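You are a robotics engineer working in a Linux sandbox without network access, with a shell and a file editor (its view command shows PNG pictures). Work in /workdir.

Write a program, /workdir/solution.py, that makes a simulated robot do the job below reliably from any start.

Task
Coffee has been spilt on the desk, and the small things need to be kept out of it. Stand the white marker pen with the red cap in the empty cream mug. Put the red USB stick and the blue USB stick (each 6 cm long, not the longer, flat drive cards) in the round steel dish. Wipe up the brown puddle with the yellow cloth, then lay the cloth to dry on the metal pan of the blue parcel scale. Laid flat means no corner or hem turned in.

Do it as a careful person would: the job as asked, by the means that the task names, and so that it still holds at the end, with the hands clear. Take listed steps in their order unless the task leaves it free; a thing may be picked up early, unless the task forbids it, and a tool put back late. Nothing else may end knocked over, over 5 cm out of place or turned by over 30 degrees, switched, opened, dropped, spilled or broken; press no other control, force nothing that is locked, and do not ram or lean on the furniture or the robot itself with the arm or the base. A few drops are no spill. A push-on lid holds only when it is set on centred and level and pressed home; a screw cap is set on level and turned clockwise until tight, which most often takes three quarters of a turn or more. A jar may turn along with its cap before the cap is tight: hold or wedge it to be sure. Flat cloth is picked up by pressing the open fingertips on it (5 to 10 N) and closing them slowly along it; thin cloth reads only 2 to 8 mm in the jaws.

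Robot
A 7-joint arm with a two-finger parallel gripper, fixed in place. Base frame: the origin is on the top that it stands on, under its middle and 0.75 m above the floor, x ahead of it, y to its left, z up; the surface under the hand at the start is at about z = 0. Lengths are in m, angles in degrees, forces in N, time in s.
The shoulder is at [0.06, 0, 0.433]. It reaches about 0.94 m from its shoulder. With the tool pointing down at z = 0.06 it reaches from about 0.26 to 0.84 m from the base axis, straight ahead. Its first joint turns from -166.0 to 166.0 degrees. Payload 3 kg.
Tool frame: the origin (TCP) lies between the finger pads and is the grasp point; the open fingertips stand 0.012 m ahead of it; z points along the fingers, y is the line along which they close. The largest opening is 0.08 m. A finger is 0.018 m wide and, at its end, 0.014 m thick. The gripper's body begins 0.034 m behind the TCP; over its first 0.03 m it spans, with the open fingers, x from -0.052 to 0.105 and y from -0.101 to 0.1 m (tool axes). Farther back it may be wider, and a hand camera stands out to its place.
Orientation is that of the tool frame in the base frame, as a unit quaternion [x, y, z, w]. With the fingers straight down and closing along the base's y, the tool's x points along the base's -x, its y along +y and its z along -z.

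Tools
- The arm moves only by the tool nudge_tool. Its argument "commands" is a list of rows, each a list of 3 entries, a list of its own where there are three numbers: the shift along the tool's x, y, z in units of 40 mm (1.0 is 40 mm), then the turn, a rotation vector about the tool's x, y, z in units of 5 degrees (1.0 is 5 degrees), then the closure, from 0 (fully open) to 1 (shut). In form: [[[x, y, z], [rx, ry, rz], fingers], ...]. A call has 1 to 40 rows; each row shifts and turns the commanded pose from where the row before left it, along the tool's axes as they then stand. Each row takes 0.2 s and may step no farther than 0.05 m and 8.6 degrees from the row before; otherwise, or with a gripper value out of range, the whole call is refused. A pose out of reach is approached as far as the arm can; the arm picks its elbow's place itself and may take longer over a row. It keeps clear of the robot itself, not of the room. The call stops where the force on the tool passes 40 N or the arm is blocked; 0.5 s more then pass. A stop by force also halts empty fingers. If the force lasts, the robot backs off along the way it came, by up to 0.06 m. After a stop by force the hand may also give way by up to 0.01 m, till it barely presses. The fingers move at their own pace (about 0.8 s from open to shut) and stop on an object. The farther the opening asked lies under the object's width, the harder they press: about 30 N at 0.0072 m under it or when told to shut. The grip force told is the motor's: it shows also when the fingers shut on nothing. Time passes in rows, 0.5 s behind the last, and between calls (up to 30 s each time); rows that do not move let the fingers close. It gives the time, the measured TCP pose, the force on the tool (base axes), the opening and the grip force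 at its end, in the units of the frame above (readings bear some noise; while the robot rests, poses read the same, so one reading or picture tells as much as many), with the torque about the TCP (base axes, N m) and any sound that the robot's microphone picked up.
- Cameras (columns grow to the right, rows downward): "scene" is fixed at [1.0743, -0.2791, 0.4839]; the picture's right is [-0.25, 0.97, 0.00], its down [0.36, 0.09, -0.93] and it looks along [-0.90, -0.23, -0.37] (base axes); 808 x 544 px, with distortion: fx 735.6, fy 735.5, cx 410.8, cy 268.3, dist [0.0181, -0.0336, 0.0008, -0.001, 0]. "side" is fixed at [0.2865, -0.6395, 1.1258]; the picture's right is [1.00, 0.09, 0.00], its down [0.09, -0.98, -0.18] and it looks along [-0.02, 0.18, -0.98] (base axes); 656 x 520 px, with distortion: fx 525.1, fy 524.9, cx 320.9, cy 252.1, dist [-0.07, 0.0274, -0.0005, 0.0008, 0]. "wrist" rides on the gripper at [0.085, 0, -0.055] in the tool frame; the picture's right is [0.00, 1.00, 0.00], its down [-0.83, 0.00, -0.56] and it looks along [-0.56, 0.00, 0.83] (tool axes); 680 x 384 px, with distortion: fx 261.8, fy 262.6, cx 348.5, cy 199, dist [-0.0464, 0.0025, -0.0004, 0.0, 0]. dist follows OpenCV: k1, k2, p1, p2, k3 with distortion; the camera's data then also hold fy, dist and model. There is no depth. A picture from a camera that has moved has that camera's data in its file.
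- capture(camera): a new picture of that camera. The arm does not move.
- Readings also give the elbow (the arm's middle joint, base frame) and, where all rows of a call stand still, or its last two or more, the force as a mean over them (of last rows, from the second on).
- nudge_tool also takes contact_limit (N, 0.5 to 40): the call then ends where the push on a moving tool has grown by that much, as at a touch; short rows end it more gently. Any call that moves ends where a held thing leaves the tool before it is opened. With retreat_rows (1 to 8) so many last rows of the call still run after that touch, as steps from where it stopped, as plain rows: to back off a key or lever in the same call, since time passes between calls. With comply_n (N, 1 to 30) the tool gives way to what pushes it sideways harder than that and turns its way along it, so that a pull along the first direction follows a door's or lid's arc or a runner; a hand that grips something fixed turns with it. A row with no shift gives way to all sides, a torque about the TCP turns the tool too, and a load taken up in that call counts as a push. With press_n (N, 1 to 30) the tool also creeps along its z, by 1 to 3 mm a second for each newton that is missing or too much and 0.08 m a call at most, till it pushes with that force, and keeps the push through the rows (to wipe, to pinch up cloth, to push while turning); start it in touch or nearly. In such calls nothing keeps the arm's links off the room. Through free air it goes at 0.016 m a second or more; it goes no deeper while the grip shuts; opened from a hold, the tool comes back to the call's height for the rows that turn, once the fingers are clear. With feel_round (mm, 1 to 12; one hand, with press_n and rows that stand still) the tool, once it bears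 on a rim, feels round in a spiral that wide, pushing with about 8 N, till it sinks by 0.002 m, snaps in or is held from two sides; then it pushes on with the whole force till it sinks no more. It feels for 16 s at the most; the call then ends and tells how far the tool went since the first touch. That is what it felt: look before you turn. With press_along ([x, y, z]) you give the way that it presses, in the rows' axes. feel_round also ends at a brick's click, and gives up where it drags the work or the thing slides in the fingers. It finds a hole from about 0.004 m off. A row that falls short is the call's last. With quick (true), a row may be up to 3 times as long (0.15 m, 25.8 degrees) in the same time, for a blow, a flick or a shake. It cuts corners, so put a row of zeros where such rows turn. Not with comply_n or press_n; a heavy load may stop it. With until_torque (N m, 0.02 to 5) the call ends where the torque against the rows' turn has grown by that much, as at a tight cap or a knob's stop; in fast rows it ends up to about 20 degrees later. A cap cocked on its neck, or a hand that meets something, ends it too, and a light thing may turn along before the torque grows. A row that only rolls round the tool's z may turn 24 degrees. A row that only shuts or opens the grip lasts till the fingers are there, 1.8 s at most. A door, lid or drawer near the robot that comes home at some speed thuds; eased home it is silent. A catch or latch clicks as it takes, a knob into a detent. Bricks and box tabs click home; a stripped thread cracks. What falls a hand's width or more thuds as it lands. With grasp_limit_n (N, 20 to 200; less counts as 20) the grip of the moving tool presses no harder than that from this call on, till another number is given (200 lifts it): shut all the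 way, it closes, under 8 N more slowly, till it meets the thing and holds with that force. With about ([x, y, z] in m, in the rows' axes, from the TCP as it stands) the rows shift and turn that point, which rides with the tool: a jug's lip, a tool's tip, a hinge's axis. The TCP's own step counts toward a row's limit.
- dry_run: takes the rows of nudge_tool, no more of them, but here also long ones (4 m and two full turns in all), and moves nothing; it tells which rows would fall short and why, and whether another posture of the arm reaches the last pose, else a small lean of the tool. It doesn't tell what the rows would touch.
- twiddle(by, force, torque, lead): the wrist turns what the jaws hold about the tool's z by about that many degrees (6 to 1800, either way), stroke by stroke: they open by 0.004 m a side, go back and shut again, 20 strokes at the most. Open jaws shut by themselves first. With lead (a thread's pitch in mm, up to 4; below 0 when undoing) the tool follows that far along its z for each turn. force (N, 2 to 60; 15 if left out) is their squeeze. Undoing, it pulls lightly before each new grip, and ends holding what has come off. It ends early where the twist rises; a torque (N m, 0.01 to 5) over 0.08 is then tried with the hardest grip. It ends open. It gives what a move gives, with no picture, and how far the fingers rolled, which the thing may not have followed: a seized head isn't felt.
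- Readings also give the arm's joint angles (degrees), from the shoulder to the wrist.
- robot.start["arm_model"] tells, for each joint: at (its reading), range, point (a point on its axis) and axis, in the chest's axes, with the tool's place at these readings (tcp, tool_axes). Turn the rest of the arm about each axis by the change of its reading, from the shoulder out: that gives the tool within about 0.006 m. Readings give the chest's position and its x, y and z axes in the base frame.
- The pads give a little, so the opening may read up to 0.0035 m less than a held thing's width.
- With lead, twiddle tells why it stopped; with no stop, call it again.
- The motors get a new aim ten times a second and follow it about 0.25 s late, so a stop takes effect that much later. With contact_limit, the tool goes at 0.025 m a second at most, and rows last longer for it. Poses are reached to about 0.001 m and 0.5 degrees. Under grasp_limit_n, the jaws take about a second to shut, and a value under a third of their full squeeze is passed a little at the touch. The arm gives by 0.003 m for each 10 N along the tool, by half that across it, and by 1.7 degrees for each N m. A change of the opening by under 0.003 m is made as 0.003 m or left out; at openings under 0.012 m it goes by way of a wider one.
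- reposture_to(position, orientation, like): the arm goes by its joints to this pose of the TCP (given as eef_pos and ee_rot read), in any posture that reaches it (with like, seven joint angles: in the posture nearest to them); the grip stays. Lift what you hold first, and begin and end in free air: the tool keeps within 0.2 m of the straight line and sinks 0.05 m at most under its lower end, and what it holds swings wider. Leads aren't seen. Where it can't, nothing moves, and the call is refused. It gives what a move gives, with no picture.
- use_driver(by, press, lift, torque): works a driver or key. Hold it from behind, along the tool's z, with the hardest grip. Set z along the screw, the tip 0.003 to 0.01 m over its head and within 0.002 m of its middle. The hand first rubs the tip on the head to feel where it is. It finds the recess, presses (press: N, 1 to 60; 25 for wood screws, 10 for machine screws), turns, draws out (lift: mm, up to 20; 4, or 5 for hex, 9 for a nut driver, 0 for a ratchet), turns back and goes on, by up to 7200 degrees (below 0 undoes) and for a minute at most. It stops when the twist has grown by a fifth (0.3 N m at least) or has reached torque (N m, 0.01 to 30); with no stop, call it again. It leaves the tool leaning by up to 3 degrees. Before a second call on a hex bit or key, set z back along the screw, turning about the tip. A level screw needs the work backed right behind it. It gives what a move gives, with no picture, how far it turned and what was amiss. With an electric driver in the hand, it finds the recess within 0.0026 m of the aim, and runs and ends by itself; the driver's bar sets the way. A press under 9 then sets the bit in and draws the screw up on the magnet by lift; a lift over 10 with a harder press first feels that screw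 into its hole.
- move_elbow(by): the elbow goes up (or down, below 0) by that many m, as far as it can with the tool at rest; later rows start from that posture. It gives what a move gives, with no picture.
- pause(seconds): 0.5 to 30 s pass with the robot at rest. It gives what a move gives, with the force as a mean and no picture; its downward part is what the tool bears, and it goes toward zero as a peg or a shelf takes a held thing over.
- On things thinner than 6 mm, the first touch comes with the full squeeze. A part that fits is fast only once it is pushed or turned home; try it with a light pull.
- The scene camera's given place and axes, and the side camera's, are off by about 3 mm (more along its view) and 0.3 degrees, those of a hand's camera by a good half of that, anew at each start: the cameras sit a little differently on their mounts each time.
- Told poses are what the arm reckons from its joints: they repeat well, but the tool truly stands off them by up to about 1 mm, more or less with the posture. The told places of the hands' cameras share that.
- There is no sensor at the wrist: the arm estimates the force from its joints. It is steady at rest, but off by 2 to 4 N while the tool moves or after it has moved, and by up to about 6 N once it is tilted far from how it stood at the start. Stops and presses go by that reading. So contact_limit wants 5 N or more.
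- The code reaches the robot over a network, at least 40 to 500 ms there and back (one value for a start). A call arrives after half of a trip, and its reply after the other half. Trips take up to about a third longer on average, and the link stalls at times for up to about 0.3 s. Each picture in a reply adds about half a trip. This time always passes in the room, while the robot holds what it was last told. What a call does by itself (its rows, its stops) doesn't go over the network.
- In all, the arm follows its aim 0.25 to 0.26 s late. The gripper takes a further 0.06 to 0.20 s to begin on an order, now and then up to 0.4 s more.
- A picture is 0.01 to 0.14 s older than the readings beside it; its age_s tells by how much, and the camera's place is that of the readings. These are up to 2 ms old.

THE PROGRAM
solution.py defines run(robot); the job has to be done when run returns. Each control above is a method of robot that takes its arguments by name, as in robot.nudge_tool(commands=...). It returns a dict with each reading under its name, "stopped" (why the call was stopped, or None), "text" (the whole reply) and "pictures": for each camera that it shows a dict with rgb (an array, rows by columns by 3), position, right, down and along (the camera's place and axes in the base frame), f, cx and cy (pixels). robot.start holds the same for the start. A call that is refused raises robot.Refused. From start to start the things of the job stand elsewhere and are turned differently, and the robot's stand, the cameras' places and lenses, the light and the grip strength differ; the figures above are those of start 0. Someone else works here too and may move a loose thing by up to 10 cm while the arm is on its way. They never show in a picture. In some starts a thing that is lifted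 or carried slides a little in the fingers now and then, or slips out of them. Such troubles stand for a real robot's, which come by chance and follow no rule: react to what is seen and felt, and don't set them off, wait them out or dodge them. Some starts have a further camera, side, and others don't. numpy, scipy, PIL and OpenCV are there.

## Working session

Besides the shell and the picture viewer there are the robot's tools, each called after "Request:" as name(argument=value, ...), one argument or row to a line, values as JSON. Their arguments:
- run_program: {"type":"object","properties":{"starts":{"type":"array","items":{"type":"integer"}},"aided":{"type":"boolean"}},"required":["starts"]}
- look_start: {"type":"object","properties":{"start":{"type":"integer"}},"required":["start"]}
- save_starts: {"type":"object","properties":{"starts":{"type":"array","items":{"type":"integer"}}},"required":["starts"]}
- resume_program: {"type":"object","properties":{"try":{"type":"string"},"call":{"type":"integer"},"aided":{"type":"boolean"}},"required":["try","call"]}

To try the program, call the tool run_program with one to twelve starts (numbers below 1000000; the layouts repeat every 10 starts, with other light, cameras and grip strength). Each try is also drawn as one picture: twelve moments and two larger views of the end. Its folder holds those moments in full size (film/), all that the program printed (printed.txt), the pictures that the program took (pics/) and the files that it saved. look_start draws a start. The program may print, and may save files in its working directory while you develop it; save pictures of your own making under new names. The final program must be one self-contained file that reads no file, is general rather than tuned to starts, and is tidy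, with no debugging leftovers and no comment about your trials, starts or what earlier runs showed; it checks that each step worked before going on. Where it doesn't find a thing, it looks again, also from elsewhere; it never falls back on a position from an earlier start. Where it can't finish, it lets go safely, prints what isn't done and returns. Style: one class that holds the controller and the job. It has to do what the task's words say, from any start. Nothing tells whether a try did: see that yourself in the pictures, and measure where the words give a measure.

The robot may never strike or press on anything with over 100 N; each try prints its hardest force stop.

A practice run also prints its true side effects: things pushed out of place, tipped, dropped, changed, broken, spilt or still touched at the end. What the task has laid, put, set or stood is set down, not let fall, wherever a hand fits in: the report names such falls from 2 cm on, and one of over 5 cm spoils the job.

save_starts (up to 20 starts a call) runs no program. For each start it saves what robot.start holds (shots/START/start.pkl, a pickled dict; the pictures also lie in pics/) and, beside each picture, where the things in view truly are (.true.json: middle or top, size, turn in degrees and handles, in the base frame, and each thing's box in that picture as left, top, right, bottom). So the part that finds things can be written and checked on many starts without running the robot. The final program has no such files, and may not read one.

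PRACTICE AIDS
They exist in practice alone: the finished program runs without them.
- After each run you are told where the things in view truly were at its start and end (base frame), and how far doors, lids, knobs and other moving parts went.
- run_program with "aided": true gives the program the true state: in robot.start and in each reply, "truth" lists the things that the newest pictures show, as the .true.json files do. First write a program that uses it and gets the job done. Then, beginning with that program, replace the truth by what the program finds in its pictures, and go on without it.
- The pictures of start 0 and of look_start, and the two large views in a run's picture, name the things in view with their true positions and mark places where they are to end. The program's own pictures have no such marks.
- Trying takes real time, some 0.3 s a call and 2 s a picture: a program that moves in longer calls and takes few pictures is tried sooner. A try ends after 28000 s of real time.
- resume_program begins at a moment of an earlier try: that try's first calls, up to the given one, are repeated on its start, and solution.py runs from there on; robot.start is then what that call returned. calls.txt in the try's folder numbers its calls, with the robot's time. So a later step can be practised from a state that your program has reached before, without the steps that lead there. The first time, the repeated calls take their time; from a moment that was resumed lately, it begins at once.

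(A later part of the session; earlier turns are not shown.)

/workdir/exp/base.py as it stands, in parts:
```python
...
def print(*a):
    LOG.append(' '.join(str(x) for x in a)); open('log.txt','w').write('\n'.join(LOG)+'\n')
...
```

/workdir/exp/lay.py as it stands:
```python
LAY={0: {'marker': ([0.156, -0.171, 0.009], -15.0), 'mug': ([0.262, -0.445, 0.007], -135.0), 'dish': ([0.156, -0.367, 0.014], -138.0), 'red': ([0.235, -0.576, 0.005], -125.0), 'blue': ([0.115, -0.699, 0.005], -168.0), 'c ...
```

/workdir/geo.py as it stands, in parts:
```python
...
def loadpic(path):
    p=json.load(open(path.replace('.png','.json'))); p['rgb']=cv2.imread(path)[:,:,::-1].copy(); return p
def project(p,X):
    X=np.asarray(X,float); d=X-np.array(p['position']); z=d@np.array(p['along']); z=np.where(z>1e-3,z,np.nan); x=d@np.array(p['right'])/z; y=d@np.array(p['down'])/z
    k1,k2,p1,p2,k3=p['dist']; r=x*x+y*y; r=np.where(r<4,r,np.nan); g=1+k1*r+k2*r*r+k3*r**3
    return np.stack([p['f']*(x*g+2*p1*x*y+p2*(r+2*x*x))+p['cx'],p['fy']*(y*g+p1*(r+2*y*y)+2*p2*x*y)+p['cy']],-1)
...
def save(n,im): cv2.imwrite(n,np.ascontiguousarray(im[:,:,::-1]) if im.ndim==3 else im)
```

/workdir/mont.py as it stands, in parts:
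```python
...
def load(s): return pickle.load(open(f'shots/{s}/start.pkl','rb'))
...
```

View /workdir/v/a.png

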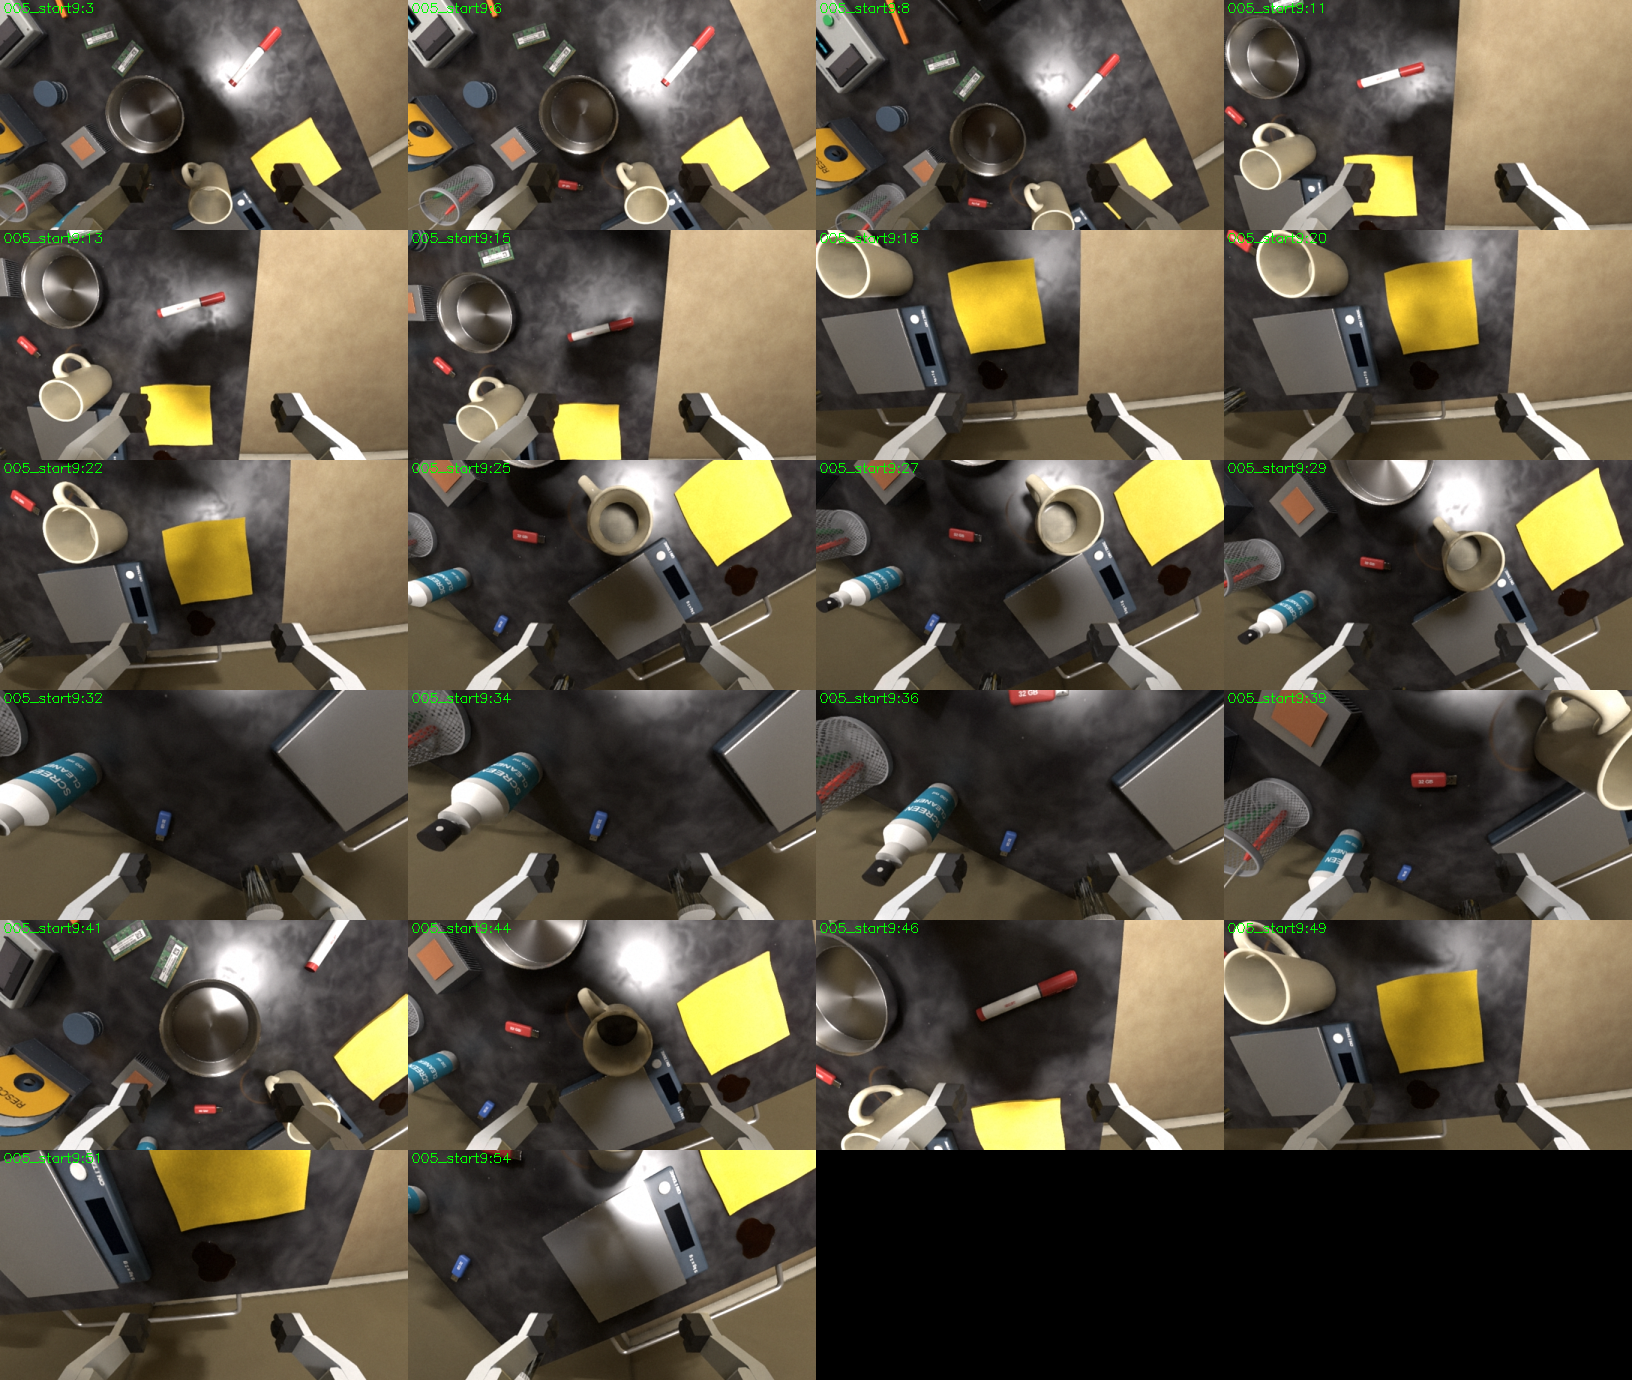

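```bash
cd /workdir
cat > t_kin.py <<'E'
import numpy as np,pickle,glob
from geo import *
from scipy.spatial.transform import Rotation as Rot
exec(open('exp/lay.py').read())
def fr(s):
    pan,yaw=LAY[s%10]['pan']; W=Rot.from_euler('z',yaw-180,degrees=True).as_matrix(); return W,np.array([*pan[:2],0])-W@[0.66,-0.312,0]
def ray(s,u,v,cam='scene'):
    p=loadpic(f'shots/{s}/pics/000_{cam}.png'); W,o=fr(s)
    d=np.array(p['along'])+(u-p['cx'])/p['f']*np.array(p['right'])+(v-p['cy'])/p['fy']*np.array(p['down'])
    return (np.array(p['position'])-o)@W,d@W/np.linalg.norm(d)
def tri(*rs):
    A=sum(np.eye(3)-np.outer(d,d) for o,d in rs); b=sum((np.eye(3)-np.outer(d,d))@o for o,d in rs); x=np.linalg.solve(A,b)
    return x.round(3),[round(np.linalg.norm(np.cross(x-o,d)),3) for o,d in rs]
if __name__=='__main__':
  print('bracket',tri(ray(8,293,32),ray(10,281,90),ray(9,58,79),ray(5,181,76)))
  print('bracket2',tri(ray(8,674,22),ray(10,641,95),ray(5,488,67)))
  print('socket',tri(ray(8,649,135),ray(10,624,201),ray(9,264,151)))
  print('desk corner',tri(ray(8,188,275),ray(10,173,319),ray(9,11,494)))
  rec=pickle.load(open('runs/005_start11/rec.pkl','rb'))
  for r in rec[1:]: print(r['eef_pos'],r['joint angles'],r['elbow'])
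E
python3 t_kin.py
```

```text
bracket (array([ 0.6  , -0.652,  0.389]), [np.float64(0.004), np.float64(0.003), np.float64(0.003), np.float64(0.002)])
bracket2 (array([-0.062, -0.647,  0.388]), [np.float64(0.003), np.float64(0.005), np.float64(0.003)])
socket (array([-0.044, -0.651,  0.187]), [np.float64(0.004), np.float64(0.004), np.float64(0.001)])
desk corner (array([ 0.807, -0.642, -0.011]), [np.float64(0.004), np.float64(0.006), np.float64(0.002)])
[0.2117, -0.3487, 0.2509] [-7.1, -16.0, -64.8, 158.4, -28.3, 31.8, -13.0] [-0.002, -0.0671, 0.746]
[0.4, -0.1277, 0.2497] [19.5, -1.2, -41.2, 147.6, 2.4, 54.9, 5.1] [0.1311, -0.0329, 0.7501]
[0.3767, -0.1702, 0.25] [15.8, -1.6, -44.1, 147.8, -1.5, 55.5, 1.3] [0.1239, -0.0411, 0.751]
[0.3334, -0.1474, 0.2497] [13.0, -11.8, -43.1, 156.9, -9.7, 54.0, 7.7] [0.0668, -0.0561, 0.755]
[0.41, 0.096, 0.2498] [37.9, -0.6, -23.7, 147.2, 3.1, 55.6, 4.4] [0.137, 0.0181, 0.75]
[0.4165, 0.0487, 0.2509] [34.2, -1.5, -26.5, 148.0, -0.9, 55.2, 0.9] [0.1352, 0.0059, 0.7511]
[0.3671, 0.0416, 0.2495] [32.7, -9.7, -25.9, 157.1, -5.3, 53.7, 4.3] [0.0961, -0.0192, 0.757]
[0.6406, 0.047, 0.2381] [27.3, 30.8, -25.4, 106.2, 15.3, 62.2, -5.7] [0.2771, 0.072, 0.6658]
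[0.6401, -0.005, 0.2404] [23.8, 30.2, -26.7, 107.4, 14.7, 61.3, -9.6] [0.2791, 0.0562, 0.6691]
[0.5898, -0.0035, 0.24] [28.1, 22.9, -29.5, 119.3, 13.3, 56.3, -9.6] [0.2459, 0.0531, 0.696]
[0.5932, -0.232, 0.2204] [8.4, 35.4, -35.7, 106.5, 23.7, 61.7, -10.5] [0.3021, -0.0131, 0.652]
[0.5706, -0.2758, 0.2201] [4.8, 35.6, -36.5, 106.9, 22.7, 61.2, -15.1] [0.301, -0.0289, 0.6509]
[0.5262, -0.2518, 0.2195] [8.6, 28.2, -38.2, 118.9, 20.9, 55.6, -14.6] [0.2719, -0.0202, 0.6813]
[0.5466, -0.2974, 0.1408] [2.4, 38.6, -31.9, 119.2, 37.7, 32.7, -17.3] [0.313, -0.033, 0.6358]
[0.5209, -0.3287, 0.139] [-1.5, 38.3, -31.8, 120.1, 38.1, 32.0, -21.9] [0.309, -0.0501, 0.638]
[0.4906, -0.3033, 0.1402] [0.6, 33.6, -31.7, 128.3, 39.0, 27.5, -23.0] [0.2939, -0.0409, 0.6571]
[0.4985, -0.2537, 0.1407] [4.3, 30.6, -29.7, 132.5, 36.7, 24.8, -25.8] [0.285, -0.0241, 0.668]
[0.3713, -0.2099, 0.1904] [18.2, 11.4, -49.6, 149.9, 15.3, 38.9, -11.2] [0.1889, -0.024, 0.7318]
[0.5416, -0.1504, 0.1889] [17.2, 27.8, -34.5, 123.9, 20.5, 50.4, -14.4] [0.272, 0.017, 0.6812]
[0.3186, 0.1352, 0.1496] [48.2, 6.7, -18.7, 164.4, 5.7, 24.2, -3.8] [0.1559, 0.0679, 0.738]
[0.6485, -0.0054, 0.1876] [24.2, 38.0, -27.3, 104.3, 19.6, 58.8, -12.2] [0.3061, 0.0689, 0.6371]
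[0.7454, -0.0403, 0.1515] [16.8, 49.1, -23.4, 92.2, 25.7, 44.1, -15.2] [0.3461, 0.052, 0.5828]
[0.709, -0.2604, 0.1895] [-3.1, 57.2, -28.7, 69.8, 24.7, 74.2, -11.2] [0.362, -0.0559, 0.5431]
```

```bash
cd /workdir; cat > data.py <<'E'
import glob,numpy as np,cv2
from geo import *
from scipy.spatial.transform import Rotation as Rot
exec(open('exp/lay.py').read())
SS=[0,1,2,3,4,5,6,7,18,9,10,11]
def fr(s):
    pan,yaw=LAY[s%10]['pan']; W=Rot.from_euler('z',yaw-180,degrees=True).as_matrix(); return W,np.array([*pan[:2],0])-W@[0.66,-0.312,0]
def w(s,q): W,o=fr(s); return W@np.array(q,float)+o
import pickle
def pics(s):
    P=[loadpic(f) for f in sorted(glob.glob(f'runs/005_start{s}/pics/*_wrist.png'))[1:]]
    for p,r in zip(P,pickle.load(open(f'runs/005_start{s}/rec.pkl','rb'))[2:]): p['pose']=(np.array(r['eef_pos']),Rot.from_quat(r['ee_rot']).as_matrix(),0.08)
    return P
IDX=dict(blue=13,red=15,dish=16,mug=17,marker=18,cloth=19,puddle=20,pan=21)
def crop(p,c,yaw,hx,hy,z,res):
    u=np.array([np.cos(np.radians(yaw)),np.sin(np.radians(yaw)),0]); v=np.array([-u[1],u[0],0])
    X,Y=np.meshgrid(np.arange(-hx,hx-1e-9,res),np.arange(-hy,hy-1e-9,res))
    P=np.array([c[0],c[1],z])+X[...,None]*u-Y[...,None]*v
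    uv=np.nan_to_num(project(p,P),nan=-9).astype(np.float32)
    return cv2.remap(p['rgb'],uv[...,0],uv[...,1],cv2.INTER_LINEAR)
E
python3 - <<'E'
from data import *
rows=[]
for s in SS[:12]:
    P=pics(s); L=LAY[s%10]; r=[]
    for n,hx,z in(('marker',0.08,0.009),('red',0.04,0.007),('blue',0.04,0.007)):
        im=crop(P[IDX[n]],L[n][0],L[n][1],hx,0.02,z,0.0005)
        im=np.clip(im*1.6,0,255).astype(np.uint8); im[:6,::20]=(0,255,0); im[:12,im.shape[1]//2]=(0,255,0); im[40,:8]=(0,255,0); r.append(im)
    for i in (7,10,20,21): r.append(np.clip(crop(P[i],w(s,[.735,-.093,0]),L['pan'][1]-180,0.06,0.04,0,0.001)*2.5,0,255).astype(np.uint8))
    rows.append(np.hstack(r))
    def col(i,c,z,h=0.004): return np.median(crop(P[i],c,0,h,h,z,0.001).reshape(-1,3),0).astype(int).tolist()
    off=lambda n,a,b:np.array(L[n][0])+Rot.from_euler('z',L[n][1],degrees=True).apply([a,b,0])
    print(s,'desk',col(7,w(s,[.74,0,0]),0,0.02),'red',col(10,off('red',-.022,0),.008),col(15,off('red',-.022,0),.008),'blue',col(10,off('blue',-.022,0),.008),col(13,off('blue',-.022,0),.008),'pud',col(7,w(s,[.735,-.093,0]),0,.01),col(10,w(s,[.735,-.093,0]),0,.01),'panel',col(7,w(s,[.72,-.215,0]),.022),'lid',col(1,w(s,[.17,-.41,0]),.027),'cloth',col(7,L['cloth'][0],0),col(10,L['cloth'][0],0))
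save('v/a.png',np.vstack(rows))
E
```

```text
0 desk [45, 44, 44] red [135, 67, 65] [48, 16, 9] blue [23, 31, 50] [24, 34, 54] pud [9, 4, 2] [23, 10, 3] panel [44, 43, 42] lid [73, 91, 106] cloth [158, 136, 30] [226, 232, 131]
1 desk [56, 53, 53] red [145, 59, 55] [69, 19, 13] blue [76, 90, 124] [58, 74, 111] pud [14, 5, 1] [28, 14, 4] panel [76, 86, 89] lid [79, 96, 110] cloth [188, 158, 34] [254, 255, 150]
2 desk [38, 35, 35] red [0, 0, 0] [151, 55, 50] blue [45, 63, 107] [43, 62, 106] pud [9, 4, 1] [21, 8, 2] panel [70, 81, 94] lid [50, 60, 71] cloth [178, 149, 34] [217, 216, 118]
3 desk [52, 46, 45] red [201, 74, 68] [92, 25, 20] blue [24, 25, 29] [34, 43, 66] pud [14, 5, 1] [30, 14, 4] panel [75, 71, 66] lid [78, 89, 102] cloth [187, 149, 32] [255, 255, 150]
4 desk [42, 39, 40] red [164, 97, 97] [49, 13, 8] blue [52, 72, 118] [17, 20, 28] pud [9, 4, 1] [24, 10, 3] panel [57, 56, 57] lid [61, 72, 86] cloth [153, 127, 27] [237, 231, 121]
5 desk [40, 37, 35] red [0, 0, 0] [124, 45, 41] blue [65, 85, 136] [48, 63, 103] pud [12, 4, 1] [27, 11, 3] panel [73, 83, 93] lid [70, 82, 95] cloth [196, 160, 36] [253, 245, 134]
6 desk [55, 51, 53] red [206, 136, 139] [82, 26, 21] blue [89, 123, 203] [64, 88, 148] pud [18, 7, 2] [33, 16, 4] panel [109, 125, 148] lid [69, 82, 98] cloth [255, 231, 61] [255, 255, 187]
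7 desk [39, 33, 31] red [173, 69, 63] [148, 48, 42] blue [62, 83, 136] [39, 51, 85] pud [12, 4, 1] [25, 9, 2] panel [75, 78, 84] lid [72, 80, 91] cloth [189, 147, 31] [236, 217, 109]
18 desk [29, 26, 24] red [184, 90, 88] [139, 45, 41] blue [63, 88, 147] [53, 72, 121] pud [8, 3, 1] [25, 10, 3] panel [60, 68, 78] lid [75, 88, 105] cloth [155, 125, 26] [255, 247, 120]
9 desk [32, 29, 27] red [141, 46, 41] [130, 39, 34] blue [69, 93, 154] [55, 74, 123] pud [10, 3, 1] [23, 9, 2] panel [72, 80, 90] lid [86, 101, 117] cloth [194, 157, 35] [255, 246, 107]
10 desk [42, 40, 40] red [136, 67, 65] [49, 14, 9] blue [18, 26, 41] [19, 27, 43] pud [9, 3, 1] [20, 8, 3] panel [41, 40, 37] lid [66, 79, 93] cloth [147, 122, 26] [209, 204, 109]
11 desk [47, 44, 45] red [111, 44, 41] [80, 24, 18] blue [71, 102, 170] [52, 75, 126] pud [12, 5, 1] [25, 11, 3] panel [79, 93, 107] lid [77, 92, 109] cloth [193, 162, 38] [245, 245, 142]
```

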